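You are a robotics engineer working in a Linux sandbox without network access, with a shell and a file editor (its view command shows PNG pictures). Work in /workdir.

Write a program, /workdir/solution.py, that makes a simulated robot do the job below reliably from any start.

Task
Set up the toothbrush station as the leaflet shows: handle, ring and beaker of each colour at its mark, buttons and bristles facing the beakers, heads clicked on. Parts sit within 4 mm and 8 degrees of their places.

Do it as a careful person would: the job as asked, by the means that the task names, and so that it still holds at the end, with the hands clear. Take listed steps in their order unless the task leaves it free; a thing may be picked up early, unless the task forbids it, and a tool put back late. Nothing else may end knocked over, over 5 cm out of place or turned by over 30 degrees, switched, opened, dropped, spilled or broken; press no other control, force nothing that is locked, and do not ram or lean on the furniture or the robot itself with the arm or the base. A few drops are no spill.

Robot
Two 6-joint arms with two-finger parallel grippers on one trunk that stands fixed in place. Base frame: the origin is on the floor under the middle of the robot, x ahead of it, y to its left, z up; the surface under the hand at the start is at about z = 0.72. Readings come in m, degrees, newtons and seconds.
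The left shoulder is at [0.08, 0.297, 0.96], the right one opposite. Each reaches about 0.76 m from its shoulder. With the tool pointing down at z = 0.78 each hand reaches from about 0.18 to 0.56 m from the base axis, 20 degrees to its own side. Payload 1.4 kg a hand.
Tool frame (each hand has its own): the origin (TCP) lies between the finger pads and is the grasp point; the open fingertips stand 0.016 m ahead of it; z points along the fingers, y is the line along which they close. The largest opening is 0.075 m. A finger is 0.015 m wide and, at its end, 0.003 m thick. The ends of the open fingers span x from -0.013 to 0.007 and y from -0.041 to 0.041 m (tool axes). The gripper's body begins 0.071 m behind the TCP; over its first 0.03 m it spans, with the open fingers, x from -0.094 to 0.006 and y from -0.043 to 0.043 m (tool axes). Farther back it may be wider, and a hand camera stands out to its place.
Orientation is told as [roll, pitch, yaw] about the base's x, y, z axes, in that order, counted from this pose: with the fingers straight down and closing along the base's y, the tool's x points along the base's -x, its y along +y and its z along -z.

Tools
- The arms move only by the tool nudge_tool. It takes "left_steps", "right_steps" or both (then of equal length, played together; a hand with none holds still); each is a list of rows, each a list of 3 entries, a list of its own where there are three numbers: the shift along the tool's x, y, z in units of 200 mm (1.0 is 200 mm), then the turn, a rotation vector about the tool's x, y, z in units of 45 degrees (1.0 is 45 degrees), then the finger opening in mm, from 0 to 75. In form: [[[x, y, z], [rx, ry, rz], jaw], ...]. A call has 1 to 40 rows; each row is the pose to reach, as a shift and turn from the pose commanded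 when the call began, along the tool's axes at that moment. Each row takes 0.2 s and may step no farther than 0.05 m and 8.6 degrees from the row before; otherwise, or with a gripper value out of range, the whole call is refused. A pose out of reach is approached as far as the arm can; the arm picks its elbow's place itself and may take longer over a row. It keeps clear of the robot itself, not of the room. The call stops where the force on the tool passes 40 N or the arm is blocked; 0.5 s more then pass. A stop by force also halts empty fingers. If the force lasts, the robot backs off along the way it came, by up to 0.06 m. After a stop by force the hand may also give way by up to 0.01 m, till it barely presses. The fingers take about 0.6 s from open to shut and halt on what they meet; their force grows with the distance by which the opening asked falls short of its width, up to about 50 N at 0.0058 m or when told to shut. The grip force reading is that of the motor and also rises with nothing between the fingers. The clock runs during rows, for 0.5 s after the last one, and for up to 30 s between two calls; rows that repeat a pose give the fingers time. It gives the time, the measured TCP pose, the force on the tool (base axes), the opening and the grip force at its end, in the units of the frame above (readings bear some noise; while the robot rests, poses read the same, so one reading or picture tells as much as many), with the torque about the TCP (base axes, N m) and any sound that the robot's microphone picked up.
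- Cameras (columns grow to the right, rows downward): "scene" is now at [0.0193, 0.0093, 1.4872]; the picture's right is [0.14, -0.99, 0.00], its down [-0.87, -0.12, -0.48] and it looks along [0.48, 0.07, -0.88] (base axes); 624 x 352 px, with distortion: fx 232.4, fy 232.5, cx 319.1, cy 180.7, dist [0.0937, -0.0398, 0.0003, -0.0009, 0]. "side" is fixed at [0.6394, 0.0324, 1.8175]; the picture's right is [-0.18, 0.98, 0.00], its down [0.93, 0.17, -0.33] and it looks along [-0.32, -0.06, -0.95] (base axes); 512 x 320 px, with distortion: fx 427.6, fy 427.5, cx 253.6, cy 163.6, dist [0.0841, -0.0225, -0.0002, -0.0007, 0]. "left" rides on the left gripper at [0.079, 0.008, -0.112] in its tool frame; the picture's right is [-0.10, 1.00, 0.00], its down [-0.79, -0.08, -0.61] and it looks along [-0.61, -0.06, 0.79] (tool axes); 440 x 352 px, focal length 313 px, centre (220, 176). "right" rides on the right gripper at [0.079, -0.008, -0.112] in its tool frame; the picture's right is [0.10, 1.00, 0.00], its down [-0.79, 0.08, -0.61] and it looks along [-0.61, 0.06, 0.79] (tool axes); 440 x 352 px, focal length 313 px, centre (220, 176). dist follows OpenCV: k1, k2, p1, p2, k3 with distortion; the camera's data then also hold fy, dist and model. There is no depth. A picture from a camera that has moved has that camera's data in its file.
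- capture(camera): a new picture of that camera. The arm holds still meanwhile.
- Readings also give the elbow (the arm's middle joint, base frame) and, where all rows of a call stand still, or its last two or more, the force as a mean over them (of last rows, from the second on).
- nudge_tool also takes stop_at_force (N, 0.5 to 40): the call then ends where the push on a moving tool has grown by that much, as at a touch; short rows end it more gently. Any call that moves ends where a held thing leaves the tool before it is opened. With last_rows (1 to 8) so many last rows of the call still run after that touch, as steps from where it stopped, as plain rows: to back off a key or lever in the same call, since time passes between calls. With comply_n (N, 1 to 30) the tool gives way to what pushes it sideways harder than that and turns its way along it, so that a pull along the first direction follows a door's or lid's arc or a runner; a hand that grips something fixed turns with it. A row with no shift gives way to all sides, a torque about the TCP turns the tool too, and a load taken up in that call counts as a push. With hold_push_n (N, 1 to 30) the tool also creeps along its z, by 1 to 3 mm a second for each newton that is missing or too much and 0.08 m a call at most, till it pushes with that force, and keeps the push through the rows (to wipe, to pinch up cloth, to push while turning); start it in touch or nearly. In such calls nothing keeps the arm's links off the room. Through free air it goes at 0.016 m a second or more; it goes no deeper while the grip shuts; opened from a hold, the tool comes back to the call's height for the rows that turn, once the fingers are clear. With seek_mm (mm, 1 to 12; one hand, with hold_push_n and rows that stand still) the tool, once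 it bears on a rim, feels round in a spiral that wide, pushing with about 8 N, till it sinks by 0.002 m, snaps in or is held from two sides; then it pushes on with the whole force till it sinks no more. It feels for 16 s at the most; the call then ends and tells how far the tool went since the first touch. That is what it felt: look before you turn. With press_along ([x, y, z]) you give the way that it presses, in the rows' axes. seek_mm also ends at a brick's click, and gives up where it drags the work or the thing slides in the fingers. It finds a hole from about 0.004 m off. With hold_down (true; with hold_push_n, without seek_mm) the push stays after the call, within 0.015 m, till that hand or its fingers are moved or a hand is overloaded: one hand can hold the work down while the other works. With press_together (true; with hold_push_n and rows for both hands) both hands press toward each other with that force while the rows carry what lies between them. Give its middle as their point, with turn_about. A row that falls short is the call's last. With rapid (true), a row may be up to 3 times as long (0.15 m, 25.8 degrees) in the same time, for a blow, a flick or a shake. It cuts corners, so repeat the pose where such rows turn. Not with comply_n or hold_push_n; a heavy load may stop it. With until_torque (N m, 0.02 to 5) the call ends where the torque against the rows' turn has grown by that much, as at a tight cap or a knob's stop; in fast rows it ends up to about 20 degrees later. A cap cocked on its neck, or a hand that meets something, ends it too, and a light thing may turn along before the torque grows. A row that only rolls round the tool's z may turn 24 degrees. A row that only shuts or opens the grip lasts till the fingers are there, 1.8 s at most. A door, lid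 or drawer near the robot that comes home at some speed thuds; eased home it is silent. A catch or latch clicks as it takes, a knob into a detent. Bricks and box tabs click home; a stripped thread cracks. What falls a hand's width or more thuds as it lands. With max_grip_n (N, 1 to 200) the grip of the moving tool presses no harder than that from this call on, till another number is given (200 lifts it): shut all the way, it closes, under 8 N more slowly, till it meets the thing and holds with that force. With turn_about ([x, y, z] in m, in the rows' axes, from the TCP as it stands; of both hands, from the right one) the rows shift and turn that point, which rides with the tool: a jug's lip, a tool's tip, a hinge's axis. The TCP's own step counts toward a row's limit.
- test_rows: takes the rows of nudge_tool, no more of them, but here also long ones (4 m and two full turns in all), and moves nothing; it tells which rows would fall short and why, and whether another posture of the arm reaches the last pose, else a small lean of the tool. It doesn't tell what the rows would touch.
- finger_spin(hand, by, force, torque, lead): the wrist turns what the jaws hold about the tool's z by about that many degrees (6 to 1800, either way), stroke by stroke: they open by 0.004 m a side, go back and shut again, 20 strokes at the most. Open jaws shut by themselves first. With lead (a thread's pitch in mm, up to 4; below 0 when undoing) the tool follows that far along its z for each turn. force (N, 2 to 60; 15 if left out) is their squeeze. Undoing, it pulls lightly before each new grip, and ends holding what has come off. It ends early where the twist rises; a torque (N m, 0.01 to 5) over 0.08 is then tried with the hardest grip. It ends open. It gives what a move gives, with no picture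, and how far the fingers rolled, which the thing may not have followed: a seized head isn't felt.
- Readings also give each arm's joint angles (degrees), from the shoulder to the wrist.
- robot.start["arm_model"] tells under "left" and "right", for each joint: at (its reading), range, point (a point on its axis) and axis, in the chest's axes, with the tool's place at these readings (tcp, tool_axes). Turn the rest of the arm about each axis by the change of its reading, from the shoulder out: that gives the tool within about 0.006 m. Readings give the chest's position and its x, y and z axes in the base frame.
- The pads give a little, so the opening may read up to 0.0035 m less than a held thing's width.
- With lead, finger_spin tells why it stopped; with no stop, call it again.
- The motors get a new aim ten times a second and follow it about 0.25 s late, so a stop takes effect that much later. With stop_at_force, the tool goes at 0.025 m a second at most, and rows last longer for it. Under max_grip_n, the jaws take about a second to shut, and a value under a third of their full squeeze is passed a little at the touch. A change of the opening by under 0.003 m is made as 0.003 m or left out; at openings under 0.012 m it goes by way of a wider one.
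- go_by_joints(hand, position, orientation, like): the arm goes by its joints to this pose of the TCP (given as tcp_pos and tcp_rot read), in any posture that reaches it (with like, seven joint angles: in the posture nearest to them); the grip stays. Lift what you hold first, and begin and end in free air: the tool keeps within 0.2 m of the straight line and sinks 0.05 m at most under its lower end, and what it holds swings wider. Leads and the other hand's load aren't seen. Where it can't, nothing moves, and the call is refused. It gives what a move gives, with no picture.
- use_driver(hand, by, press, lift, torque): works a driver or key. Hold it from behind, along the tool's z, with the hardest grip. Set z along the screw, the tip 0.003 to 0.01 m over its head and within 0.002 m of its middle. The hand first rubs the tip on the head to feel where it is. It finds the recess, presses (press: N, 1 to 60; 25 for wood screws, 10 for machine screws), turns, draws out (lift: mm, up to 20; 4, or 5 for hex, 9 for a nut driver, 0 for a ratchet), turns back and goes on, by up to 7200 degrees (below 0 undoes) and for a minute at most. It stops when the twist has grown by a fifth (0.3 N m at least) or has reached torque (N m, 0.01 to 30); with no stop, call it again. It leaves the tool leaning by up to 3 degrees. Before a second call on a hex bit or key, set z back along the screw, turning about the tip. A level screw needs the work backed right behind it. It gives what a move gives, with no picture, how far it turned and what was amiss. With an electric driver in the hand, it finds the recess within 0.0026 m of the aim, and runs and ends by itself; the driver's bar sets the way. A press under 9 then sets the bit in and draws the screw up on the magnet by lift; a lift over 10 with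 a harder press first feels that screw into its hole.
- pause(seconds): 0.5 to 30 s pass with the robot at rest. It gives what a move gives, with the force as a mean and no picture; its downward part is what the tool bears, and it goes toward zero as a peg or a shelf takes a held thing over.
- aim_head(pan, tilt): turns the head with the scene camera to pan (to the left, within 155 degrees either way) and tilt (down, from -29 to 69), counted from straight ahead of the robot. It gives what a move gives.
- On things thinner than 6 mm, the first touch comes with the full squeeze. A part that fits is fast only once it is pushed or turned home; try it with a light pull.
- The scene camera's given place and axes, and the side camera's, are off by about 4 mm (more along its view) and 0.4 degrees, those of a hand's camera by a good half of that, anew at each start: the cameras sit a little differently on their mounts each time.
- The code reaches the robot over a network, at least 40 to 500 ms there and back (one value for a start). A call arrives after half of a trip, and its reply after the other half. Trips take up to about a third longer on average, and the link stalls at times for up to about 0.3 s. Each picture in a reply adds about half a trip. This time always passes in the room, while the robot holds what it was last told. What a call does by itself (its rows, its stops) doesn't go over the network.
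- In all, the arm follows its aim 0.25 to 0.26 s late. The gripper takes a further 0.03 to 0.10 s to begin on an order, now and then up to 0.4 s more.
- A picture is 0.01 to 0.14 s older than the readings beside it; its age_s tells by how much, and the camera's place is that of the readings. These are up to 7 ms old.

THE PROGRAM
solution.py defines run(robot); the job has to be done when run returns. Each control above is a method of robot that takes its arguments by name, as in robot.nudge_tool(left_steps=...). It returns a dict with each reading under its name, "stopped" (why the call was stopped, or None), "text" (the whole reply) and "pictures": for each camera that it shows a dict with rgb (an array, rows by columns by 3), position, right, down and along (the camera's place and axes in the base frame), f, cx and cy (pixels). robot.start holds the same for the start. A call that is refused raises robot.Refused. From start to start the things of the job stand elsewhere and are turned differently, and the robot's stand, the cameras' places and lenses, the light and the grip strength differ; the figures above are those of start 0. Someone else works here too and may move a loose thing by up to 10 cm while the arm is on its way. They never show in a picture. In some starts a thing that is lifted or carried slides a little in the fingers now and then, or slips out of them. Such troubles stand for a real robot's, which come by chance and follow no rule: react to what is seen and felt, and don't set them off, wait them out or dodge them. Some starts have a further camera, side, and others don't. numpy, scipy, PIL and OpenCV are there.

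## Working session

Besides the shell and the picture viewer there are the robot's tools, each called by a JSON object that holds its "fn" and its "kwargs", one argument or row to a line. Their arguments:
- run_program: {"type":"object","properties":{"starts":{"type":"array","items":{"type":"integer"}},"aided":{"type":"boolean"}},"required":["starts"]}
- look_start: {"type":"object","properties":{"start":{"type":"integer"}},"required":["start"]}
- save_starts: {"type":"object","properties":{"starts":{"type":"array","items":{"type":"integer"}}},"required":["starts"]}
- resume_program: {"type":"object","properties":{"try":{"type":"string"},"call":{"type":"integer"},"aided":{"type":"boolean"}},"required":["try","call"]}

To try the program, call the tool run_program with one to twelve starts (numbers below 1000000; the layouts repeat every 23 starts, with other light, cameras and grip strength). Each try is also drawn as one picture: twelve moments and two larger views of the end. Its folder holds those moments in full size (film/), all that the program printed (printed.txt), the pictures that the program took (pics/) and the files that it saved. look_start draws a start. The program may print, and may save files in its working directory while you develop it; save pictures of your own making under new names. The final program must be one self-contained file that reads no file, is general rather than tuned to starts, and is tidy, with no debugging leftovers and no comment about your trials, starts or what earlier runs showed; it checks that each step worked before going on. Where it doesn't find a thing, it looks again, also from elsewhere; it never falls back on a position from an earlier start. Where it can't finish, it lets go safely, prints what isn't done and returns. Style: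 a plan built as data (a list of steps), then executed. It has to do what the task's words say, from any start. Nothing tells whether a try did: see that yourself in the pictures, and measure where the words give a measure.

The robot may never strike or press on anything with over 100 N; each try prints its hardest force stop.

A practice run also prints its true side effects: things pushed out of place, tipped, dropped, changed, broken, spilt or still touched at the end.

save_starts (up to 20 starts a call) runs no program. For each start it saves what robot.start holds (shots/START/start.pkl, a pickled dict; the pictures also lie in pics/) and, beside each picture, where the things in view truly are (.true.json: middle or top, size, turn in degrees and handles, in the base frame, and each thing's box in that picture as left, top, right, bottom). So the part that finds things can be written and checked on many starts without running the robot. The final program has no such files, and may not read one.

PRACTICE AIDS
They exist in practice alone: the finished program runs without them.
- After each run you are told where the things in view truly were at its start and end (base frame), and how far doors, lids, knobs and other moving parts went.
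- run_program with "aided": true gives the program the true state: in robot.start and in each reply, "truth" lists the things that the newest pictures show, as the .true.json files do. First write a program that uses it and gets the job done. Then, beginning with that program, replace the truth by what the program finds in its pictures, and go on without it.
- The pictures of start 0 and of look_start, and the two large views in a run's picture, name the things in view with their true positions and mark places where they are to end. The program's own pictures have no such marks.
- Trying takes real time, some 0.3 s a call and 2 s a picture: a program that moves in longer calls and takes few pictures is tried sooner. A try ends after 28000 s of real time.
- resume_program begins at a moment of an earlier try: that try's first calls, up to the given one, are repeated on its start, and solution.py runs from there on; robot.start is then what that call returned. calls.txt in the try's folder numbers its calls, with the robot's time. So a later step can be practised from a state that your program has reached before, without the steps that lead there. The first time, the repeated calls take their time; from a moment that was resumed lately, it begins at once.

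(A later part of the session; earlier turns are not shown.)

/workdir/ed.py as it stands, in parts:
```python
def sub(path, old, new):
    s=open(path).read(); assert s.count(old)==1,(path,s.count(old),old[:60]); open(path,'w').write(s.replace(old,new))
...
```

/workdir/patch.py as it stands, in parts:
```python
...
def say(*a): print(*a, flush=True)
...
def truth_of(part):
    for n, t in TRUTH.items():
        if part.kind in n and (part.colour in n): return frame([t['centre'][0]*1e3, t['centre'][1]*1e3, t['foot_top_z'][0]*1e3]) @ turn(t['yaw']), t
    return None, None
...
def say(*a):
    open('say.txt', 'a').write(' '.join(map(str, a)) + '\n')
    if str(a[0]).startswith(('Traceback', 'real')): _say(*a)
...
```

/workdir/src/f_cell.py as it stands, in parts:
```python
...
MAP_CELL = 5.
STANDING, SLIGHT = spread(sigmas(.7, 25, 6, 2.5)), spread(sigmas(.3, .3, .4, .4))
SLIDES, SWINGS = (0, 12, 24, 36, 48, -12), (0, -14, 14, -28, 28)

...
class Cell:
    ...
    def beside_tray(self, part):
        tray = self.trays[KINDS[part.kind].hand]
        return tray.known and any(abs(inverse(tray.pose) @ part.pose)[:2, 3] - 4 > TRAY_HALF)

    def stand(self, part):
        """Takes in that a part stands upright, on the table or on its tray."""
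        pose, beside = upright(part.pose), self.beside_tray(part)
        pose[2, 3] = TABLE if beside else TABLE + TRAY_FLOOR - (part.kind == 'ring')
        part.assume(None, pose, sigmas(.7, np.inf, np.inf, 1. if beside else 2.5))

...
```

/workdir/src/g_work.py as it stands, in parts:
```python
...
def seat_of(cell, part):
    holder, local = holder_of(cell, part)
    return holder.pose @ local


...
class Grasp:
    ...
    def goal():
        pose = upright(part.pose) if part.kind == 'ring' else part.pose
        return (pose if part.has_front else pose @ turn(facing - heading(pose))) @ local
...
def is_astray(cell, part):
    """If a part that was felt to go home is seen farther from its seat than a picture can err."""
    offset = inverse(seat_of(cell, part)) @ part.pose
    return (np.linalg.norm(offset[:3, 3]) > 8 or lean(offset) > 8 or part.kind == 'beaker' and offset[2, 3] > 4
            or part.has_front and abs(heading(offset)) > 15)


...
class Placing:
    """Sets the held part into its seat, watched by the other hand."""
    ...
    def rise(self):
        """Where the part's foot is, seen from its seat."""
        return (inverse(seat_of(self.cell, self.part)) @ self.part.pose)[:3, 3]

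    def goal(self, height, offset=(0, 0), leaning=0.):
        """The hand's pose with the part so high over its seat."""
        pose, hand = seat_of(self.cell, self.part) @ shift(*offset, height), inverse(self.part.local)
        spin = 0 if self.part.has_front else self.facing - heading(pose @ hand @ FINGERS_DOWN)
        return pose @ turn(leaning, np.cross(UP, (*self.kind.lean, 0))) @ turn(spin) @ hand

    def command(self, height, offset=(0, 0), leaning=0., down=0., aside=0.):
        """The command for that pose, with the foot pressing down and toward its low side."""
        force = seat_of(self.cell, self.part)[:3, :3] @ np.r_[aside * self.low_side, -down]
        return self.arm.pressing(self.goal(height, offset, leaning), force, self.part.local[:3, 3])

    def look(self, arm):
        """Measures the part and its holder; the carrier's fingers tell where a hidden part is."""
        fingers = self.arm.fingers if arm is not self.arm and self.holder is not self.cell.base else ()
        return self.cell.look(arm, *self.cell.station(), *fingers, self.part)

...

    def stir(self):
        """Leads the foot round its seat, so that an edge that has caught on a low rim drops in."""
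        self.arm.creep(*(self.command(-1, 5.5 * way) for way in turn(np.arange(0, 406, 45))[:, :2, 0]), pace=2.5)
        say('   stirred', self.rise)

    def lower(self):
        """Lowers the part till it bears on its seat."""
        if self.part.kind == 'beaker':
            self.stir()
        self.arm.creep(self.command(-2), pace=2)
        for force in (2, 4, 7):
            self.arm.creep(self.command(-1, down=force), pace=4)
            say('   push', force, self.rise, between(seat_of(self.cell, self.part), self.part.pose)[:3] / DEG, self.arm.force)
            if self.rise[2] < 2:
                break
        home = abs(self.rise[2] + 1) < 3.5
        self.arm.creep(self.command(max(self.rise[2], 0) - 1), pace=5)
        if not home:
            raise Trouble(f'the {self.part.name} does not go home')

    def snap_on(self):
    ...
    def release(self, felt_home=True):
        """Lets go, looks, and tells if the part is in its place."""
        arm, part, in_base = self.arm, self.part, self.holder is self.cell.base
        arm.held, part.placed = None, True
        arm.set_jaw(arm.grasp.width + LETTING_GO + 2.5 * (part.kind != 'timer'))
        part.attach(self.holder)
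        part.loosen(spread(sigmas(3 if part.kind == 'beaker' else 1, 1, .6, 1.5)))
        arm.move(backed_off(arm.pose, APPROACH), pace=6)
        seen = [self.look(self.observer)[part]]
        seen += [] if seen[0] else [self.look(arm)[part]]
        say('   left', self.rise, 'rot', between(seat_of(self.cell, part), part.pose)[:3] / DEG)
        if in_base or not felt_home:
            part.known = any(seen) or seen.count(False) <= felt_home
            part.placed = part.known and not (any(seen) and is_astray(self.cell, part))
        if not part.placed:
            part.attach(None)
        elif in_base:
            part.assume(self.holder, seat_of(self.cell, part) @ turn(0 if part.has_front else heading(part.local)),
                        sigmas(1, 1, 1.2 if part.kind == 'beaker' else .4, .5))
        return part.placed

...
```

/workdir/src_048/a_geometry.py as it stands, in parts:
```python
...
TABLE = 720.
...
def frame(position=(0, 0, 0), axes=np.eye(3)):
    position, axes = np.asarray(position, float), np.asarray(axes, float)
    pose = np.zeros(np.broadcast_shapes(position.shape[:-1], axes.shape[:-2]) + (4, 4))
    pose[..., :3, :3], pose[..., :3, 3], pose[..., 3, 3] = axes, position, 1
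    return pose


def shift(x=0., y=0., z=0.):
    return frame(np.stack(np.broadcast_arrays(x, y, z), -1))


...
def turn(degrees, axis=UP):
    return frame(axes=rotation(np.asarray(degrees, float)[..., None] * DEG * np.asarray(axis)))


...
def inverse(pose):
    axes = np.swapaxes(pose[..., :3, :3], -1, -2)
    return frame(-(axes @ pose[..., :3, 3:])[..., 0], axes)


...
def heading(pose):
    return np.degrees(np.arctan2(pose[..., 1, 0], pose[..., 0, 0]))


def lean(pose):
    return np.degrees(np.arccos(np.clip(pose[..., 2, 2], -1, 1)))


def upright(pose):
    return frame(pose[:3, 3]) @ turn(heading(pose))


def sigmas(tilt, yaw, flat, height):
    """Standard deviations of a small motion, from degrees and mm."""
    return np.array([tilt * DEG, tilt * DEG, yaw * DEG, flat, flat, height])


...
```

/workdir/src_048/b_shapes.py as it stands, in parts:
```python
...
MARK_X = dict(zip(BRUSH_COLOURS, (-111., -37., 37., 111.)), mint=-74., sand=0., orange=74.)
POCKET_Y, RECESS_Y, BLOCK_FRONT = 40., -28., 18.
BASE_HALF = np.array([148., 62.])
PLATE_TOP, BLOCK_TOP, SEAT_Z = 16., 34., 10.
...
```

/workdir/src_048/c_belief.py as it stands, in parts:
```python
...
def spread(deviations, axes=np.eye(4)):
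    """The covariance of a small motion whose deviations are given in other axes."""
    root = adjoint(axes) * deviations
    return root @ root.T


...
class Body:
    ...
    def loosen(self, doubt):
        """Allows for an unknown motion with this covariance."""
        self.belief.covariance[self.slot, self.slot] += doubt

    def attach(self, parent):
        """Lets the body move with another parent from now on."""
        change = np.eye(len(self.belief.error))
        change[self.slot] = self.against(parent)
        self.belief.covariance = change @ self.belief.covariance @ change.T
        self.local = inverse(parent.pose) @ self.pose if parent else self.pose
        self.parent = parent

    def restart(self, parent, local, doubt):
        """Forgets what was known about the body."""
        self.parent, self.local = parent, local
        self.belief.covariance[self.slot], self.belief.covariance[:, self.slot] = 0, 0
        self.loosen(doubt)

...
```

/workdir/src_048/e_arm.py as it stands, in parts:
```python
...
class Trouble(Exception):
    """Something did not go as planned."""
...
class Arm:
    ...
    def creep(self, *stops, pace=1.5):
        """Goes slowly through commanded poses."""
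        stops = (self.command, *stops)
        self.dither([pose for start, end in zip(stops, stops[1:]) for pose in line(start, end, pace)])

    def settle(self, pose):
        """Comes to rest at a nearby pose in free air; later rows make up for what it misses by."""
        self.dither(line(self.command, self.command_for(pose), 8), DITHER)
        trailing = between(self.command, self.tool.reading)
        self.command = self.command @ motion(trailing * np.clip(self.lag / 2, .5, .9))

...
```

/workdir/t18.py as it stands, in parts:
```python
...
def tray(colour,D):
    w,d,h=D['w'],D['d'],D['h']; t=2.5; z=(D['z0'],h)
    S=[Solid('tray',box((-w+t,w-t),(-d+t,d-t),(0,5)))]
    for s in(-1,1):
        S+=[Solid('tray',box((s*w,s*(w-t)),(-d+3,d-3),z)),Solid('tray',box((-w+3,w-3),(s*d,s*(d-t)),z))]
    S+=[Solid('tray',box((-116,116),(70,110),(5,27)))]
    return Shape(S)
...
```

```bash
cd /workdir; cat > edit3.py <<'EOF'
from ed import *
sub(G, """    def stir(self):
        \"\"\"Leads the foot round its seat, so that an edge that has caught on a low rim drops in.\"\"\"
        self.arm.creep(*(self.command(-1, 5.5 * way) for way in turn(np.arange(0, 406, 45))[:, :2, 0]), pace=2.5)
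        say('   stirred', self.rise)

    def lower(self):
        \"\"\"Lowers the part till it bears on its seat.\"\"\"
        if self.part.kind == 'beaker':
            self.stir()
        self.arm.creep(self.command(-2), pace=2)
        for force in (2, 4, 7):
""", """    def is_seen_high(self):
        \"\"\"If the part is seen to rest on a rim that is too low to be told by feel for sure.\"\"\"
        self.part.loosen(spread(sigmas(0, 0, 0, 2.5)))
        self.look(self.observer)
        say('   seen', self.rise)
        return self.rise[2] > 3

    def lower(self):
        \"\"\"Lowers the part till it bears on its seat.\"\"\"
        shallow = self.part.kind == 'beaker'
        self.arm.creep(self.command(-2), pace=2)
        for force in (2, 3) if shallow else (2, 4, 7):
""")
sub(G, """        if not home:
            raise Trouble(f'the {self.part.name} does not go home')
""", """        if not home or shallow and self.cell.attempt < 3 and self.is_seen_high():
            raise Trouble(f'the {self.part.name} does not go home')
""")
sub(G, """    return (np.linalg.norm(offset[:3, 3]) > 8 or lean(offset) > 8 or part.kind == 'beaker' and offset[2, 3] > 4
            or part.has_front and abs(heading(offset)) > 15)
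""", """    return (np.linalg.norm(offset[:3, 3]) > 8 or lean(offset) > 8 or part.has_front and abs(heading(offset)) > 15
            or part.kind == 'beaker' and (offset[2, 3] > 4 or lean(offset) > 5.5))
""")
sub(G, """        if not part.placed:
            part.attach(None)
        elif in_base:""", """        if not part.placed:
            part.attach(None)
            part.loosen(ASKEW * (part.kind == 'beaker'))
        elif in_base:""")
sub(F, """STANDING, SLIGHT = spread(sigmas(.7, 25, 6, 2.5)), spread(sigmas(.3, .3, .4, .4))
""", """STANDING, ASKEW = spread(sigmas(.7, 25, 6, 2.5)), spread(sigmas(4, 0, 2.5, 1.5))
SLIGHT = spread(sigmas(.3, .3, .4, .4))
""")
sub(F, """        \"\"\"Takes in that a part stands upright, on the table or on its tray.\"\"\"
        pose, beside = upright(part.pose), self.beside_tray(part)
""", """        \"\"\"Takes in that a part stands upright on the table or on its tray, or else askew on the base.\"\"\"
        pose, beside = upright(part.pose), self.beside_tray(part)
        if all(abs(inverse(self.base.pose) @ pose)[:2, 3] < BASE_HALF):
            part.restart(None, shift(z=TABLE + PLATE_TOP - 2 - pose[2, 3]) @ pose, STANDING + ASKEW)
            return
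""")
EOF
python3 edit3.py; grep -n "BASE_HALF *=" src/*.py; grep -n "^BASE_HALF\|BASE_HALF,.*=" src/b_shapes.py
cat > exp50.py <<'EOF'


_mp = make_plan
def make_plan(cell):
    return [s for s in _mp(cell) if s.stage in (0, 1, 6, np.inf) or s.title in ('set in the pink handle', 'set in the green handle')]
_peck, _high, _release, _lower = Placing.peck, Placing.is_seen_high, Placing.release, Placing.lower
RNG = np.random.default_rng()
DONE, BLIND = set(), set()
def peck(self, rim, offset):
    part, arm = self.part, self.arm
    if part.kind != 'beaker' or part.name in DONE: return _peck(self, rim, offset)
    DONE.add(part.name)
    if part.colour in ('pink', 'yellow'): BLIND.add(part.name)
    a = RNG.uniform(0, 360); way = turn(a)[:3, 0] * RNG.uniform(4, 5.5)
    seat = seat_of(self.cell, part)
    part.local = inverse(arm.pose) @ frame(seat[:3, :3] @ way) @ part.pose
    arm.settle(self.goal(rim + 3))
    part.local = inverse(arm.pose) @ shift(z=-3.7) @ part.pose
    say('   induced', way)
    _peck(self, rim, offset)
    return True
def high(self):
    if self.part.name in BLIND: BLIND.discard(self.part.name); say('   blind'); return False
    return _high(self)
def release(self, felt_home=True):
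    r = _release(self, felt_home)
    t, b = truth_of(self.part)[1], truth_of(self.cell.base)[0]
    if t is not None and self.part.kind == 'beaker': say('   TRUE', r, (inverse(b) @ frame(np.array(t['centre']) * 1e3))[:3, 3] - [MARK_X[self.part.colour], RECESS_Y, 49])
    return r
Placing.peck, Placing.is_seen_high, Placing.release = peck, high, release
EOF
sh mk.sh exp50.py
```

```text
src/b_shapes.py:74:BASE_HALF = np.array([148., 62.])
74:BASE_HALF = np.array([148., 62.])
```

{"fn": "run_program", "kwargs": {
  "starts": [538,539,540,541,542,543],
  "aided": true
}}

```text
start 538: the program ran to its end; ended at 691 s after 328 calls; force stops 0; side effects: none; picture: runs/050_start538/film.png
truly, at the start (base frame, m): toothbrush station base middle [0.505, 0.104, 0.737], turned -100.0 degrees; blue brush handle middle [0.62, 0.384, 0.796], turned -90.0 degrees; blue marker ring middle [0.44, 0.446, 0.729], turned -90.0 degrees; pink brush handle middle [0.62, 0.508, 0.796], turned -90.0 degrees; pink marker ring middle [0.402, 0.349, 0.729], turned -89.0 degrees; green brush handle middle [0.62, 0.322, 0.796], turned -90.0 degrees; green marker ring middle [0.483, 0.485, 0.729], turned 25.0 degrees; yellow brush handle middle [0.62, 0.446, 0.796], turned -90.0 degrees; yellow marker ring middle [0.468, 0.401, 0.729], turned -70.0 degrees; blue rinsing beaker middle [0.535, -0.27, 0.764], turned -90.0 degrees; pink rinsing beaker middle [0.44, -0.16, 0.764], turned -90.0 degrees; green rinsing beaker middle [0.535, -0.16, 0.764], turned -90.0 degrees; yellow rinsing beaker middle [0.44, -0.27, 0.764], turned -90.0 degrees; mint toothpaste dispenser middle [0.628, -0.29, 0.779], turned -90.0 degrees; sand timer middle [0.628, -0.215, 0.766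], turned -90.0 degrees; orange toothpaste dispenser middle [0.628, -0.14, 0.779], turned -90.0 degrees
truly, at the end (base frame, m): toothbrush station base middle [0.456, 0.108, 0.737], turned -90.0 degrees; blue brush handle middle [0.62, 0.384, 0.796], turned -90.0 degrees; blue marker ring middle [0.44, 0.446, 0.729], turned -90.0 degrees; pink brush handle middle [0.496, 0.145, 0.801], turned -90.0 degrees; pink marker ring middle [0.402, 0.349, 0.729], turned -89.0 degrees; green brush handle middle [0.496, 0.071, 0.801], turned -90.0 degrees; green marker ring middle [0.483, 0.485, 0.729], turned 25.0 degrees; yellow brush handle middle [0.62, 0.446, 0.796], turned -90.0 degrees; yellow marker ring middle [0.468, 0.401, 0.729], turned -70.0 degrees; blue rinsing beaker middle [0.428, 0.218, 0.769], turned -69.0 degrees; pink rinsing beaker middle [0.426, 0.146, 0.772], turned -80.0 degrees; green rinsing beaker middle [0.429, 0.071, 0.769], turned -31.0 degrees; yellow rinsing beaker middle [0.428, -0.003, 0.769], turned -65.0 degrees; mint toothpaste dispenser middle [0.628, -0.29, 0.779], turned -90.0 degrees; sand timer middle [0.628, -0.215, 0.766], turned -90.0 degrees; orange toothpaste dispenser middle [0.628, -0.14, 0.779], turned -90.0 degrees
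real 675s cpu 61s

start 539: the program ran to its end; ended at 3303 s after 1009 calls; force stops 0; side effects: none; picture: runs/050_start539/film.png
truly, at the start (base frame, m): toothbrush station base middle [0.438, 0.1, 0.737], turned -80.0 degrees; blue brush handle middle [0.52, 0.384, 0.796], turned -90.0 degrees; blue marker ring middle [0.328, 0.454, 0.729], turned -70.0 degrees; pink brush handle middle [0.52, 0.508, 0.796], turned -90.0 degrees; pink marker ring middle [0.297, 0.357, 0.729], turned 162.0 degrees; green brush handle middle [0.52, 0.322, 0.796], turned -90.0 degrees; green marker ring middle [0.313, 0.521, 0.729], turned -14.0 degrees; yellow brush handle middle [0.52, 0.446, 0.796], turned -90.0 degrees; yellow marker ring middle [0.382, 0.431, 0.729], turned -158.0 degrees; blue rinsing beaker middle [0.435, -0.27, 0.764], turned -90.0 degrees; pink rinsing beaker middle [0.34, -0.16, 0.764], turned -90.0 degrees; green rinsing beaker middle [0.435, -0.16, 0.764], turned -90.0 degrees; yellow rinsing beaker middle [0.34, -0.27, 0.764], turned -90.0 degrees; mint toothpaste dispenser middle [0.528, -0.29, 0.779], turned -90.0 degrees; sand timer middle [0.528, -0.215, 0.766], turned -90.0 degrees; orange toothpaste dispenser middle [0.528, -0.14, 0.779], turned -90.0 degrees
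truly, at the end (base frame, m): toothbrush station base middle [0.438, 0.1, 0.737], turned -80.0 degrees; blue brush handle middle [0.52, 0.384, 0.796], turned -90.0 degrees; blue marker ring middle [0.328, 0.454, 0.729], turned -70.0 degrees; pink brush handle middle [0.471, 0.143, 0.801], turned -81.0 degrees; pink marker ring middle [0.297, 0.357, 0.729], turned 162.0 degrees; green brush handle middle [0.536, 0.323, 0.818], turned -101.0 degrees; green marker ring middle [0.313, 0.521, 0.729], turned -13.0 degrees; yellow brush handle middle [0.52, 0.446, 0.796], turned -90.0 degrees; yellow marker ring middle [0.382, 0.431, 0.729], turned -158.0 degrees; blue rinsing beaker middle [0.392, 0.205, 0.769], turned -111.0 degrees; pink rinsing beaker middle [0.404, 0.135, 0.772], turned 12.0 degrees; green rinsing beaker middle [0.418, 0.058, 0.769], turned -39.0 degrees; yellow rinsing beaker middle [0.429, -0.014, 0.772], turned -125.0 degrees; mint toothpaste dispenser middle [0.528, -0.29, 0.779], turned -90.0 degrees; sand timer middle [0.528, -0.215, 0.766], turned -90.0 degrees; orange toothpaste dispenser middle [0.528, -0.14, 0.779], turned -90.0 degrees
Not done: set in the green handle (the green handle does not go in)
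real 2834s cpu 103s

start 540: the program ran to its end; ended at 772 s after 296 calls; force stops 0; side effects: none; picture: runs/050_start540/film.png
truly, at the start (base frame, m): toothbrush station base middle [0.379, 0.076, 0.737], turned -173.0 degrees; blue brush handle middle [0.469, 0.374, 0.796], turned -90.0 degrees; blue marker ring middle [0.255, 0.443, 0.729], turned 149.0 degrees; pink brush handle middle [0.47, 0.498, 0.796], turned -90.0 degrees; pink marker ring middle [0.284, 0.348, 0.729], turned -81.0 degrees; green brush handle middle [0.469, 0.312, 0.796], turned -90.0 degrees; green marker ring middle [0.248, 0.512, 0.729], turned -145.0 degrees; yellow brush handle middle [0.47, 0.436, 0.796], turned -90.0 degrees; yellow marker ring middle [0.331, 0.396, 0.729], turned 49.0 degrees; blue rinsing beaker middle [0.378, -0.267, 0.764], turned -90.0 degrees; pink rinsing beaker middle [0.284, -0.157, 0.764], turned -90.0 degrees; green rinsing beaker middle [0.379, -0.157, 0.764], turned -90.0 degrees; yellow rinsing beaker middle [0.283, -0.267, 0.764], turned -90.0 degrees; mint toothpaste dispenser middle [0.471, -0.288, 0.779], turned -90.0 degrees; sand timer middle [0.471, -0.213, 0.766], turned -90.0 degrees; orange toothpaste dispenser middle [0.472, -0.138, 0.779], turned -90.0 degrees
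truly, at the end (base frame, m): toothbrush station base middle [0.396, 0.099, 0.737], turned -90.0 degrees; blue brush handle middle [0.469, 0.374, 0.796], turned -90.0 degrees; blue marker ring middle [0.255, 0.443, 0.729], turned 149.0 degrees; pink brush handle middle [0.436, 0.136, 0.801], turned -89.0 degrees; pink marker ring middle [0.284, 0.348, 0.729], turned -81.0 degrees; green brush handle middle [0.436, 0.061, 0.801], turned -88.0 degrees; green marker ring middle [0.248, 0.512, 0.729], turned -145.0 degrees; yellow brush handle middle [0.47, 0.436, 0.796], turned -90.0 degrees; yellow marker ring middle [0.331, 0.396, 0.729], turned 49.0 degrees; blue rinsing beaker middle [0.368, 0.209, 0.769], turned -105.0 degrees; pink rinsing beaker middle [0.368, 0.135, 0.769], turned -121.0 degrees; green rinsing beaker middle [0.369, 0.061, 0.769], turned -39.0 degrees; yellow rinsing beaker middle [0.372, -0.013, 0.772], turned -129.0 degrees; mint toothpaste dispenser middle [0.471, -0.288, 0.779], turned -90.0 degrees; sand timer middle [0.471, -0.213, 0.766], turned -90.0 degrees; orange toothpaste dispenser middle [0.472, -0.138, 0.779], turned -90.0 degrees
real 718s cpu 57s

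start 541: the program ran to its end; ended at 867 s after 363 calls; force stops 0; side effects: none; picture: runs/050_start541/film.png
truly, at the start (base frame, m): toothbrush station base middle [0.545, 0.096, 0.737], turned -103.0 degrees; blue brush handle middle [0.62, 0.384, 0.796], turned -90.0 degrees; blue marker ring middle [0.417, 0.423, 0.729], turned -81.0 degrees; pink brush handle middle [0.62, 0.508, 0.796], turned -90.0 degrees; pink marker ring middle [0.432, 0.34, 0.729], turned -100.0 degrees; green brush handle middle [0.62, 0.322, 0.796], turned -90.0 degrees; green marker ring middle [0.447, 0.477, 0.729], turned 101.0 degrees; yellow brush handle middle [0.62, 0.446, 0.796], turned -90.0 degrees; yellow marker ring middle [0.461, 0.402, 0.729], turned 162.0 degrees; blue rinsing beaker middle [0.535, -0.27, 0.764], turned -90.0 degrees; pink rinsing beaker middle [0.44, -0.16, 0.764], turned -90.0 degrees; green rinsing beaker middle [0.535, -0.16, 0.764], turned -90.0 degrees; yellow rinsing beaker middle [0.44, -0.27, 0.764], turned -90.0 degrees; mint toothpaste dispenser middle [0.628, -0.29, 0.779], turned -90.0 degrees; sand timer middle [0.628, -0.215, 0.766], turned -90.0 degrees; orange toothpaste dispenser middle [0.628, -0.14, 0.779], turned -90.0 degrees
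truly, at the end (base frame, m): toothbrush station base middle [0.449, 0.096, 0.737], turned -89.0 degrees; blue brush handle middle [0.62, 0.384, 0.796], turned -90.0 degrees; blue marker ring middle [0.417, 0.423, 0.729], turned -81.0 degrees; pink brush handle middle [0.489, 0.133, 0.801], turned -91.0 degrees; pink marker ring middle [0.432, 0.34, 0.729], turned -100.0 degrees; green brush handle middle [0.49, 0.059, 0.801], turned -90.0 degrees; green marker ring middle [0.447, 0.477, 0.729], turned 101.0 degrees; yellow brush handle middle [0.62, 0.446, 0.796], turned -90.0 degrees; yellow marker ring middle [0.461, 0.402, 0.729], turned 162.0 degrees; blue rinsing beaker middle [0.419, 0.208, 0.769], turned -68.0 degrees; pink rinsing beaker middle [0.421, 0.132, 0.769], turned -124.0 degrees; green rinsing beaker middle [0.422, 0.059, 0.769], turned -49.0 degrees; yellow rinsing beaker middle [0.422, -0.016, 0.769], turned -48.0 degrees; mint toothpaste dispenser middle [0.628, -0.29, 0.779], turned -90.0 degrees; sand timer middle [0.628, -0.215, 0.766], turned -90.0 degrees; orange toothpaste dispenser middle [0.628, -0.14, 0.779], turned -90.0 degrees
real 808s cpu 73s

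start 542: the program ran to its end; ended at 714 s after 333 calls; force stops 0; side effects: none; picture: runs/050_start542/film.png
truly, at the start (base frame, m): toothbrush station base middle [0.549, -0.005, 0.737], turned -91.0 degrees; blue brush handle middle [0.57, 0.284, 0.796], turned -90.0 degrees; blue marker ring middle [0.431, 0.372, 0.729], turned -99.0 degrees; pink brush handle middle [0.57, 0.408, 0.796], turned -90.0 degrees; pink marker ring middle [0.39, 0.222, 0.729], turned -90.0 degrees; green brush handle middle [0.57, 0.222, 0.796], turned -90.0 degrees; green marker ring middle [0.428, 0.421, 0.729], turned 66.0 degrees; yellow brush handle middle [0.57, 0.346, 0.796], turned -90.0 degrees; yellow marker ring middle [0.437, 0.241, 0.729], turned -43.0 degrees; blue rinsing beaker middle [0.485, -0.37, 0.764], turned -90.0 degrees; pink rinsing beaker middle [0.39, -0.26, 0.764], turned -90.0 degrees; green rinsing beaker middle [0.485, -0.26, 0.764], turned -90.0 degrees; yellow rinsing beaker middle [0.39, -0.37, 0.764], turned -90.0 degrees; mint toothpaste dispenser middle [0.578, -0.39, 0.779], turned -90.0 degrees; sand timer middle [0.578, -0.315, 0.766], turned -90.0 degrees; orange toothpaste dispenser middle [0.578, -0.24, 0.779], turned -90.0 degrees
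truly, at the end (base frame, m): toothbrush station base middle [0.457, 0.003, 0.737], turned -95.0 degrees; blue brush handle middle [0.57, 0.284, 0.796], turned -90.0 degrees; blue marker ring middle [0.431, 0.372, 0.729], turned -99.0 degrees; pink brush handle middle [0.5, 0.036, 0.801], turned -95.0 degrees; pink marker ring middle [0.39, 0.222, 0.729], turned -90.0 degrees; green brush handle middle [0.493, -0.038, 0.801], turned -94.0 degrees; green marker ring middle [0.428, 0.421, 0.729], turned 66.0 degrees; yellow brush handle middle [0.57, 0.346, 0.796], turned -90.0 degrees; yellow marker ring middle [0.437, 0.241, 0.729], turned -43.0 degrees; blue rinsing beaker middle [0.438, 0.116, 0.769], turned -160.0 degrees; pink rinsing beaker middle [0.432, 0.042, 0.769], turned -72.0 degrees; green rinsing beaker middle [0.426, -0.032, 0.769], turned -45.0 degrees; yellow rinsing beaker middle [0.418, -0.106, 0.769], turned -86.0 degrees; mint toothpaste dispenser middle [0.578, -0.39, 0.779], turned -90.0 degrees; sand timer middle [0.578, -0.315, 0.766], turned -90.0 degrees; orange toothpaste dispenser middle [0.578, -0.24, 0.779], turned -90.0 degrees
real 673s cpu 63s

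start 543: the program ran to its end; ended at 764 s after 311 calls; force stops 0; side effects: none; picture: runs/050_start543/film.png
truly, at the start (base frame, m): toothbrush station base middle [0.402, 0.055, 0.737], turned -83.0 degrees; blue brush handle middle [0.47, 0.334, 0.796], turned -90.0 degrees; blue marker ring middle [0.312, 0.399, 0.729], turned -176.0 degrees; pink brush handle middle [0.47, 0.458, 0.796], turned -90.0 degrees; pink marker ring middle [0.29, 0.272, 0.729], turned -90.0 degrees; green brush handle middle [0.47, 0.272, 0.796], turned -90.0 degrees; green marker ring middle [0.331, 0.482, 0.729], turned -29.0 degrees; yellow brush handle middle [0.47, 0.396, 0.796], turned -90.0 degrees; yellow marker ring middle [0.28, 0.347, 0.729], turned -170.0 degrees; blue rinsing beaker middle [0.385, -0.32, 0.764], turned -90.0 degrees; pink rinsing beaker middle [0.29, -0.21, 0.764], turned -90.0 degrees; green rinsing beaker middle [0.385, -0.21, 0.764], turned -90.0 degrees; yellow rinsing beaker middle [0.29, -0.32, 0.764], turned -90.0 degrees; mint toothpaste dispenser middle [0.478, -0.34, 0.779], turned -90.0 degrees; sand timer middle [0.437, -0.152, 0.766], turned 4.0 degrees; orange toothpaste dispenser middle [0.478, -0.19, 0.779], turned -90.0 degrees
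truly, at the end (base frame, m): toothbrush station base middle [0.402, 0.055, 0.737], turned -83.0 degrees; blue brush handle middle [0.47, 0.334, 0.796], turned -90.0 degrees; blue marker ring middle [0.312, 0.399, 0.729], turned -176.0 degrees; pink brush handle middle [0.437, 0.096, 0.801], turned -83.0 degrees; pink marker ring middle [0.29, 0.272, 0.729], turned -90.0 degrees; green brush handle middle [0.446, 0.023, 0.801], turned -82.0 degrees; green marker ring middle [0.331, 0.482, 0.729], turned -29.0 degrees; yellow brush handle middle [0.47, 0.396, 0.796], turned -90.0 degrees; yellow marker ring middle [0.28, 0.347, 0.729], turned -170.0 degrees; blue rinsing beaker middle [0.361, 0.163, 0.769], turned -133.0 degrees; pink rinsing beaker middle [0.369, 0.088, 0.769], turned -123.0 degrees; green rinsing beaker middle [0.378, 0.016, 0.769], turned -34.0 degrees; yellow rinsing beaker middle [0.389, -0.059, 0.769], turned -128.0 degrees; mint toothpaste dispenser middle [0.478, -0.34, 0.779], turned -90.0 degrees; sand timer middle [0.437, -0.152, 0.766], turned 4.0 degrees; orange toothpaste dispenser middle [0.478, -0.19, 0.779], turned -90.0 degrees
real 719s cpu 59s
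```

```bash
cd /workdir; for d in runs/050*; do echo "### $d"; grep -E "^==|^!|induced|blind|seen|TRUE|left |not home|gone|found .*beaker|push|Trace|Error" $d/say.txt | sed -n '/== set in the blue beaker/,$p' | sed -E 's/(push [0-9] \[[^]]*\]).*/\1/' | cut -c1-110 | tr '\n' '|' | sed 's/|==/\n==/g; s/   */ /g; s/set in the //g' | cut -c1-420; echo; done
```

```text
### runs/050_start538
== blue beaker 0 236s| induced [-5. 0.9 0. ]| push 2 [-0.2 0.5 0.6]| seen [ 3.1 -2.5 8. ]|! blue beaker the blue beaker does not go home #131
== blue beaker 1 299s| push 2 [-1.6 0.8 0.5]| seen [-2. 0.5 1.7]| left [-1.8 -0.3 1.5] rot [-0.8 -0.2 20.2]| TRUE True [1. 0. 0.]
== pink beaker 0 344s| induced [4.9 0.5 0. ]| push 2 [-2.2 1.2 1.7]| blind| left [-0.8 2.3 1.3] rot [ 3.5 2.7 20.4]| TRUE True [-1. -2. 3.]
== green beaker 0 407s| induced [ 4.5 -0.7 0. ]| push 2 [-1.7 0.2 1.3]| seen [-1.9 1.3 2. ]| left [-3.2 -0.4 4.5] rot [-3.1 3.1 50.1]| TRUE False [-3. 1. 3.]|! green beaker the green beaker does not sit in its place #222
== green beaker 1 482s| push 2 [ 1.4 -0.7 -0.5]| seen [-0.5 0.9 1.7]| left [-0.3 1.3 0.8] rot [ 0.1 0.1 50.1]| TRUE True [0. 1. 0.]
== yellow beaker 0 557s| induced [ 2.2 -4.4 0. ]| push 2 [-1. 1.8 1.9]| blind| left [-2.1 2.4 4.2] rot [ 1.8 1.6 40.5]| TRUE False [-1. 1. 3.]|! yellow beaker the yellow beaker does not sit in its place #289
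== yellow beaker 1 612s| push 2 [-1.3 0.6 -0.4]| seen [-1.4 1. 1.4]| left [-0.7 0.6 0.3] rot [-0.5 -1.3 21.7]| TRUE True [0. 0. 0.]
== clear the hands 0 682s|

### runs/050_start539
== blue beaker 0 2898s| induced [0.8 4.5 0. ]| push 2 [-1.2 -1. 1. ]| seen [ 0.4 -3.2 2.8]| left [ 0.8 -3.1 2.9] rot [ -6.7 -2.7 -10.1]| TRUE False [-1.2 2.1 3. ]|! blue beaker the blue beaker does not sit in its place #847
== blue beaker 1 2965s| push 2 [-1.8 -0.5 1.9]| seen [-0.5 0.8 0.4]| left [-1.5 1.2 -0.1] rot [ 0.1 1. -30.3]| TRUE True [-0.4 0.9 0. ]
== pink beaker 0 3032s| induced [4.2 2.4 0. ]| push 2 [-1.2 1. 1.7]| blind| left [-2.5 3.3 1.4] rot [ 4.2 1.8 80.9]| TRUE True [-3.4 0.6 3. ]
== green beaker 0 3097s| induced [-3.6 -3.4 0. ]| push 2 [-1.4 1.6 1.5]| seen [-1. 1.1 3.6]|! green beaker the green beaker does not go home #939
== green beaker 1 3152s| push 2 [-3.5 0.1 1.6]| seen [-3.1 0.2 1.9]| left [-3. 0.2 1.3] rot [ 1. 0.4 40.5]| TRUE True [0.9 1. 0. ]
== yellow beaker 0 3237s| induced [5.1 0.7 0. ]| push 2 [-1.7 1.5 1.7]| blind| left [-1.3 2. 1.7] rot [ 0.9 5.1 -40.2]| TRUE True [-0.3 -0.7 3. ]
== clear the hands 0 3295s|

### runs/050_start540
== blue beaker 0 268s| induced [-3.9 -2.2 0. ]| push 2 [-2.1 -3. -3.7]| seen [-1.1 -1.2 5.4]|! blue beaker the blue beaker does not go home #136
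== blue beaker 1 360s| push 2 [-1.3 -3.4 -0.2]| seen [-0.9 -2.9 0.3]| left [-0.7 0.9 -1.4] rot [ -1.4 0.5 -19.9]| TRUE True [1. 0. 0.]
== pink beaker 0 538s| induced [-3.7 3. 0. ]| push 2 [-2.1 1.8 -2. ]| blind| left [-0.6 -0.5 -0. ] rot [ -0.9 1.7 -30.3]| TRUE True [1. 0. 0.]
== green beaker 0 615s| induced [-1.7 4.2 0. ]| push 2 [-0.6 1.9 -1.7]| seen [-1.4 1.6 -1.2]| left [-0.6 1.3 0.1] rot [ 1.4 0. 50. ]| TRUE True [1. 1. 0.]
== yellow beaker 0 693s| induced [-3.2 -3.6 0. ]| push 2 [-3. 3.2 2.4]| push 3 [-2.3 3.7 2. ]| blind| left [-1.5 3.2 3.7] rot [ 0.4 2.8 -30.5]| TRUE True [1. 4. 3.]
== clear the hands 0 760s|

### runs/050_start541
== blue beaker 0 265s| induced [0.6 4. 0. ]| push 2 [0.3 0.2 0.9]| seen [-2.8 2.4 4.4]|! blue beaker the blue beaker does not go home #140
== blue beaker 1 346s| push 2 [ 1. -0.8 -2.1]| seen [1.3 0.2 1.6]| left [0.7 0.3 1. ] rot [-0.3 1.2 19.4]| TRUE True [-1.5 -0. 0. ]
== pink beaker 0 416s|! pink beaker the pink beaker is no longer where it was #176
== pink beaker 1 426s| found pink beaker [ 489.1 -206.7 726.3] -90 err [10.1 7.3 1.3]| induced [ 0.4 -4.5 0. ]| push 2 [-1.2 1.7 1.7]| blind| left [0.9 3.4 4.3] rot [ 5.6 0.1 -20. ]| TRUE False [-0.4 2.6 3. ]|! pink beaker the pink beaker does not sit in its place #216
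== pink beaker 2 519s| push 2 [-0.8 1.1 1.7]| seen [-0.3 0.9 1.6]| left [-0.5 0.8 0.6] rot [ -0.7 1.2 -50. ]| TRUE True [0.5 0.6 0. ]
== green beaker 0 609s| induced [ 1.3 -3.9 0. ]| push 2 [-0.2 0.4 0.4]| seen [-0.2 0.9 0.9]| left [-0.1 0.2 4.4] rot [ 3. 0.9 50.4]| TRUE False [0.5 0.3 4. ]|! green beaker the green beaker does not sit in its place #293
== green beaker 1 704s| push 2 [-0.9 1.2 0.1]| seen [-1.1 2. 0.7]| left [-1.7 1.6 1.7] rot [ 2. -1.7 40.5]| TRUE True [-0.5 0.4 0. ]
== yellow beaker 0 792s| induced [-0.2 4.2 0. ]| push 2 [ 0.9 2.2 -1.9]| blind| left [ 0.5 1.6 -0.8] rot [-0.8 2.3 39.6]| TRUE True [ 0.5 -1. 0. ]
== clear the hands 0 858s|

### runs/050_start542
== blue beaker 0 226s| induced [ 2.8 -4.6 0. ]| push 2 [-2.4 1.5 1.9]| seen [-1.9 7.9 1.8]| left [-0.2 7.3 2.1] rot [ 7.6 1.3 -19.6]| TRUE False [ 1.2 -1.7 3. ]|! blue beaker the blue beaker does not sit in its place #134
== blue beaker 1 298s| push 2 [-0.1 -1.2 0. ]| seen [ 0.1 -0.3 1.6]| left [-0. -0.1 1.3] rot [ -1.4 0.2 -60.3]| TRUE True [ 0.1 -0.8 0. ]
== pink beaker 0 380s| induced [-4.1 -3.1 0. ]| push 2 [-1.9 1.8 1.9]| blind| left [-0.2 0.7 4.3] rot [-2.3 -0.9 20.5]| TRUE False [-0.6 -1.4 3. ]|! pink beaker the pink beaker does not sit in its place #205
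== pink beaker 1 458s| push 2 [-0.5 -0.4 -0.1]| seen [-0.1 0.6 -0.1]| left [-0.5 0.4 0.6] rot [ 1.4 -0.2 20.1]| TRUE True [ 0.3 -0.3 0. ]
== green beaker 0 534s| induced [-4.3 2.6 0. ]| push 2 [-1.6 1.1 -0.7]| seen [ 1.4 -1.6 5.3]|! green beaker the green beaker does not go home #275
== green beaker 1 602s| push 2 [ 1.2 -1.5 -0. ]| seen [-0.4 1.1 -0.2]| left [-0.7 0.8 0.4] rot [-0.4 -0. 49.9]| TRUE True [0.6 0.2 0. ]
== yellow beaker 0 645s| induced [-1.5 3.8 0. ]| push 2 [-0.6 1.1 -0.9]| blind| left [ 0.4 0. -0.1] rot [-0.3 0.1 9.6]| TRUE True [ 1. -1.4 0. ]
== clear the hands 0 706s|

### runs/050_start543
== blue beaker 0 213s| induced [3.8 2.6 0. ]| push 2 [-2.4 0.1 1.2]| seen [-0.2 0.1 2.9]| left [-1.1 0.9 2.9] rot [ 0.3 5.7 -20.2]| TRUE False [-0.4 -1.6 3. ]|! blue beaker the blue beaker does not sit in its place #117
== blue beaker 1 294s| push 2 [ 0.7 0.1 -0.4]| seen [-0.9 1.3 0.2]| left [-0.6 2. 0.7] rot [ 0.3 -0.6 -50.1]| TRUE True [-1.2 0.5 0. ]
== pink beaker 0 396s| induced [-4.5 0.2 0. ]| push 2 [-2.5 0. -1.5]| blind| left [-1.2 0.7 -0.4] rot [ -1.4 3.2 -39.8]| TRUE True [ 0.2 -0.7 0. ]
== green beaker 0 470s| induced [-0.6 4.3 0. ]| push 2 [ 0.5 2.2 -0.6]| seen [2.5 0.2 8.7]|! green beaker the green beaker does not go home #218
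== green beaker 1 542s| push 2 [ 1.6 0.1 -1.4]| seen [ 1.1 0.2 -0.9]| left [ 0.1 0.7 -0.9] rot [ 0.7 0.4 50. ]| TRUE True [-1.2 -0.6 0. ]
== yellow beaker 0 603s| induced [ 1.6 -4.6 0. ]| push 2 [-1.3 3.3 1.8]| blind| left [-1.3 2.5 4.1] rot [ 1.9 2.5 -20. ]| TRUE False [-0.2 3.3 3. ]|! yellow beaker the yellow beaker does not sit in its place #273
== yellow beaker 1 673s| push 2 [-0. 0.6 0.2]| seen [0.1 0.9 0.5]| left [-0.7 1.1 0.8] rot [ -0. 0.3 -39.9]| TRUE True [0.6 1.2 0. ]
== clear the hands 0 754s|
```

```bash
cd /workdir; grep -n -E "^==|^!" runs/050_start539/say.txt | cut -c1-150; sed -n '/== set in the green handle 0/,/== set in the green handle 1/p' runs/050_start539/say.txt | cut -c1-230 | head -60
```

```text
1:== find the base 0 0s
11:== find the parts 0 30s
43:== turn the base to the front 0 51s
44:== set in the pink handle 0 51s
64:== set in the green handle 0 120s
123:! set in the green handle the green handle does not go in #169
124:== set in the green handle 1 527s
180:! set in the green handle the green handle does not go in #270
181:== set in the green handle 2 899s
236:! set in the green handle the green handle does not go in #380
237:== set in the green handle 3 1298s
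295:! set in the green handle the green handle does not go in #490
296:== set in the green handle 4 1699s
351:! set in the green handle the green handle does not go in #591
352:== set in the green handle 5 2073s
410:! set in the green handle the green handle does not go in #703
411:== set in the green handle 6 2478s
467:! set in the green handle the green handle does not go in #809
468:== set in the blue beaker 0 2898s
492:! set in the blue beaker the blue beaker does not sit in its place #847
493:== set in the blue beaker 1 2965s
520:== set in the pink beaker 0 3032s
543:== set in the green beaker 0 3097s
564:! set in the green beaker the green beaker does not go home #939
565:== set in the green beaker 1 3152s
592:== set in the yellow beaker 0 3237s
615:== clear the hands 0 3295s
== set in the green handle 0 120s
   vantage [16 340 55 0] [24 340 45 0] [40 340 55 0]
 #60 v21 L: base n219 0.80 x0 d0.2; left tray n148 0.98 x0 d0.2
   grasp 72 40 90.0 0.0
 #62 v22 L: green handle n149 0.82 x3 d2.2
 #65 v23 L: green handle n149 0.98 x1 d1.5
   miss [ 0.3  0.5 -0.5] width 25.3 23.6
   lifted lag 7.5
 #69 v24 L: green handle n159 0.83 x4 d3.2
   vantage [80 310 20 0] [80 350 28 0] [96 310 20 0]
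 #71 v25 R: base n513 0.93 x3 d1.7; pink handle n72 0.92 x0 d0.3; green handle n15 0.93 x0 d0.5
 #73 v26 L: base n359 0.97 x4 d2.1; pink handle n130 0.87 x0 d0.2; green handle n169 0.86 x0 d0.2
 #74 v27 R: base n511 0.92 x0 d0.4; pink handle n72 0.89 x0 d0.0; green handle n74 0.88 x13 d0.4
 #77 v28 L: base n346 1.00 x1 d0.5; pink handle n182 0.89 x1 d0.4; green handle n170 0.87 x1 d0.2
 #79 v29 R: base n501 0.93 x0 d0.1; pink handle n24 0.88 x0 d0.2; green handle n61 0.90 x1 d0.5
   above [ 2.6  1.4 29.7] rot [ 4.2 -4.2  0. ]
   peck [0. 0.] -> [-1.6 -0.5 23.5] [-1.4  0.   1.2]
   above [ 2.6  3.  29.5] rot [ 4.  -4.1  0.1]
   peck [0.7 1.1] -> [-2.5  0.4 23.3] [-1.2  0.5  1.1]
   above [ 1.   2.9 28.6] rot [ 4.2 -4.  -0. ]
   peck [-0.7  1.1] -> [-1.9 -0.1 23.2] [-0.9  1.4  2. ]
   above [ 2.1  0.1 28.1] rot [ 4. -4. -0.]
   peck [ 0.7 -1.1] -> [-4.7 -2.9 23.9] [-1.4  0.9  1.2]
   above [ 1.2  0.1 29. ] rot [ 3.8 -4.1 -0.2]
   peck [-0.7 -1.1] -> [-4.5 -2.6 23.6] [-0.2  0.1  1.4]
   above [ 3.   1.6 28. ] rot [ 4.1 -4.   0.1]
   peck [1.3 0. ] -> [-2.1 -0.  23.2] [-0.9  0.7  1.6]
   above [ 0.2  1.5 28.4] rot [ 3.9 -3.9  0.1]
   peck [-1.3  0. ] -> [-1.7 -0.5 23.2] [-0.5 -0.6  1.4]
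 #108 v30 R: base n502 0.94 x0 d0.3; pink handle n27 0.85 x0 d0.2; green handle n61 0.89 x1 d0.4
   above [ 1.1  3.6 28.7] rot [ 4.1 -3.8 -0.1]
   peck [0.  2.3] -> [-1.9  0.2 23.4] [-1.4  1.   1.9]
   above [ 1.7 -0.6 28.6] rot [ 4.  -4.1 -0.1]
   peck [ 0.  -2.3] -> [-3.8 -2.4 23.6] [-1.   0.3  1.8]
   above [ 2.6  4.  28.7] rot [ 4.2 -3.9 -0.2]
   peck [1.3 2.3] -> [-1.9  0.6 23.5] [-0.3  0.2  1.8]
   above [-0.1  3.8 28.6] rot [ 3.9 -4.  -0. ]
   peck [-1.3  2.3] -> [-1.8  0.  23.4] [-1.9  1.   1.7]
   above [ 2.6 -1.5 28.3] rot [ 3.8 -4.1  0.1]
   peck [ 1.3 -2.3] -> [-3.6 -2.9 23.8] [-1.1 -0.1  2.1]
   above [ 3.3  2.1 28.5] rot [ 4.  -4.  -0.1]
   peck [2.  1.1] -> [-2.  -0.2 23.2] [-1.7  1.6  1.3]
   above [ 0.2 -1.  28.8] rot [ 4.  -3.9 -0. ]
   peck [-1.3 -2.3] -> [-5.8 -3.9 23.6] [-1.4  0.3  2.7]
 #142 v31 R: base n500 0.94 x0 d0.1; pink handle n24 0.88 x1 d0.3; green handle n59 0.93 x1 d0.2
   above [-0.3  2.9 28.9] rot [ 4.1 -4.   0.1]
   peck [-2.   1.1] -> [-2.1  0.2 23.5] [-1.8  1.   2.3]
   above [ 3.5  0.3 28. ] rot [ 4.  -4.1  0. ]
   peck [ 2.  -1.1] -> [-2.7 -0.6 23.4] [ 1.7 -0.7  2.1]
   above [-0.7  0.2 28.2] rot [ 4.1 -3.9  0. ]
   peck [-2.  -1.1] -> [-6.5 -3.  23.8] [-0.7  0.1  2.9]
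   above [ 2.2  4.9 29.2] rot [ 4.1 -4.2  0.2]
   peck [0.7 3.4] -> [-1.6  1.2 23.5] [-2.5  1.1  1.7]
   above [ 0.5  5.4 28.7] rot [ 4.2 -4.   0.2]
   peck [-0.7  3.4] -> [-2.2  0.9 23.4] [-1.3  0.7  1.3]
   above [ 2.1 -1.3 28.7] rot [ 4.  -4.  -0.1]
   peck [ 0.7 -3.4] -> [-4.  -5.9 23.7] [-2.6  1.2  2.1]
   above [ 0.7 -1.1 29.1] rot [ 4.3 -3.9  0. ]
   peck [-0.7 -3.4] -> [-5.3 -5.8 23.6] [-2.2  1.3  3.2]
! set in the green handle the green handle does not go in #169
```

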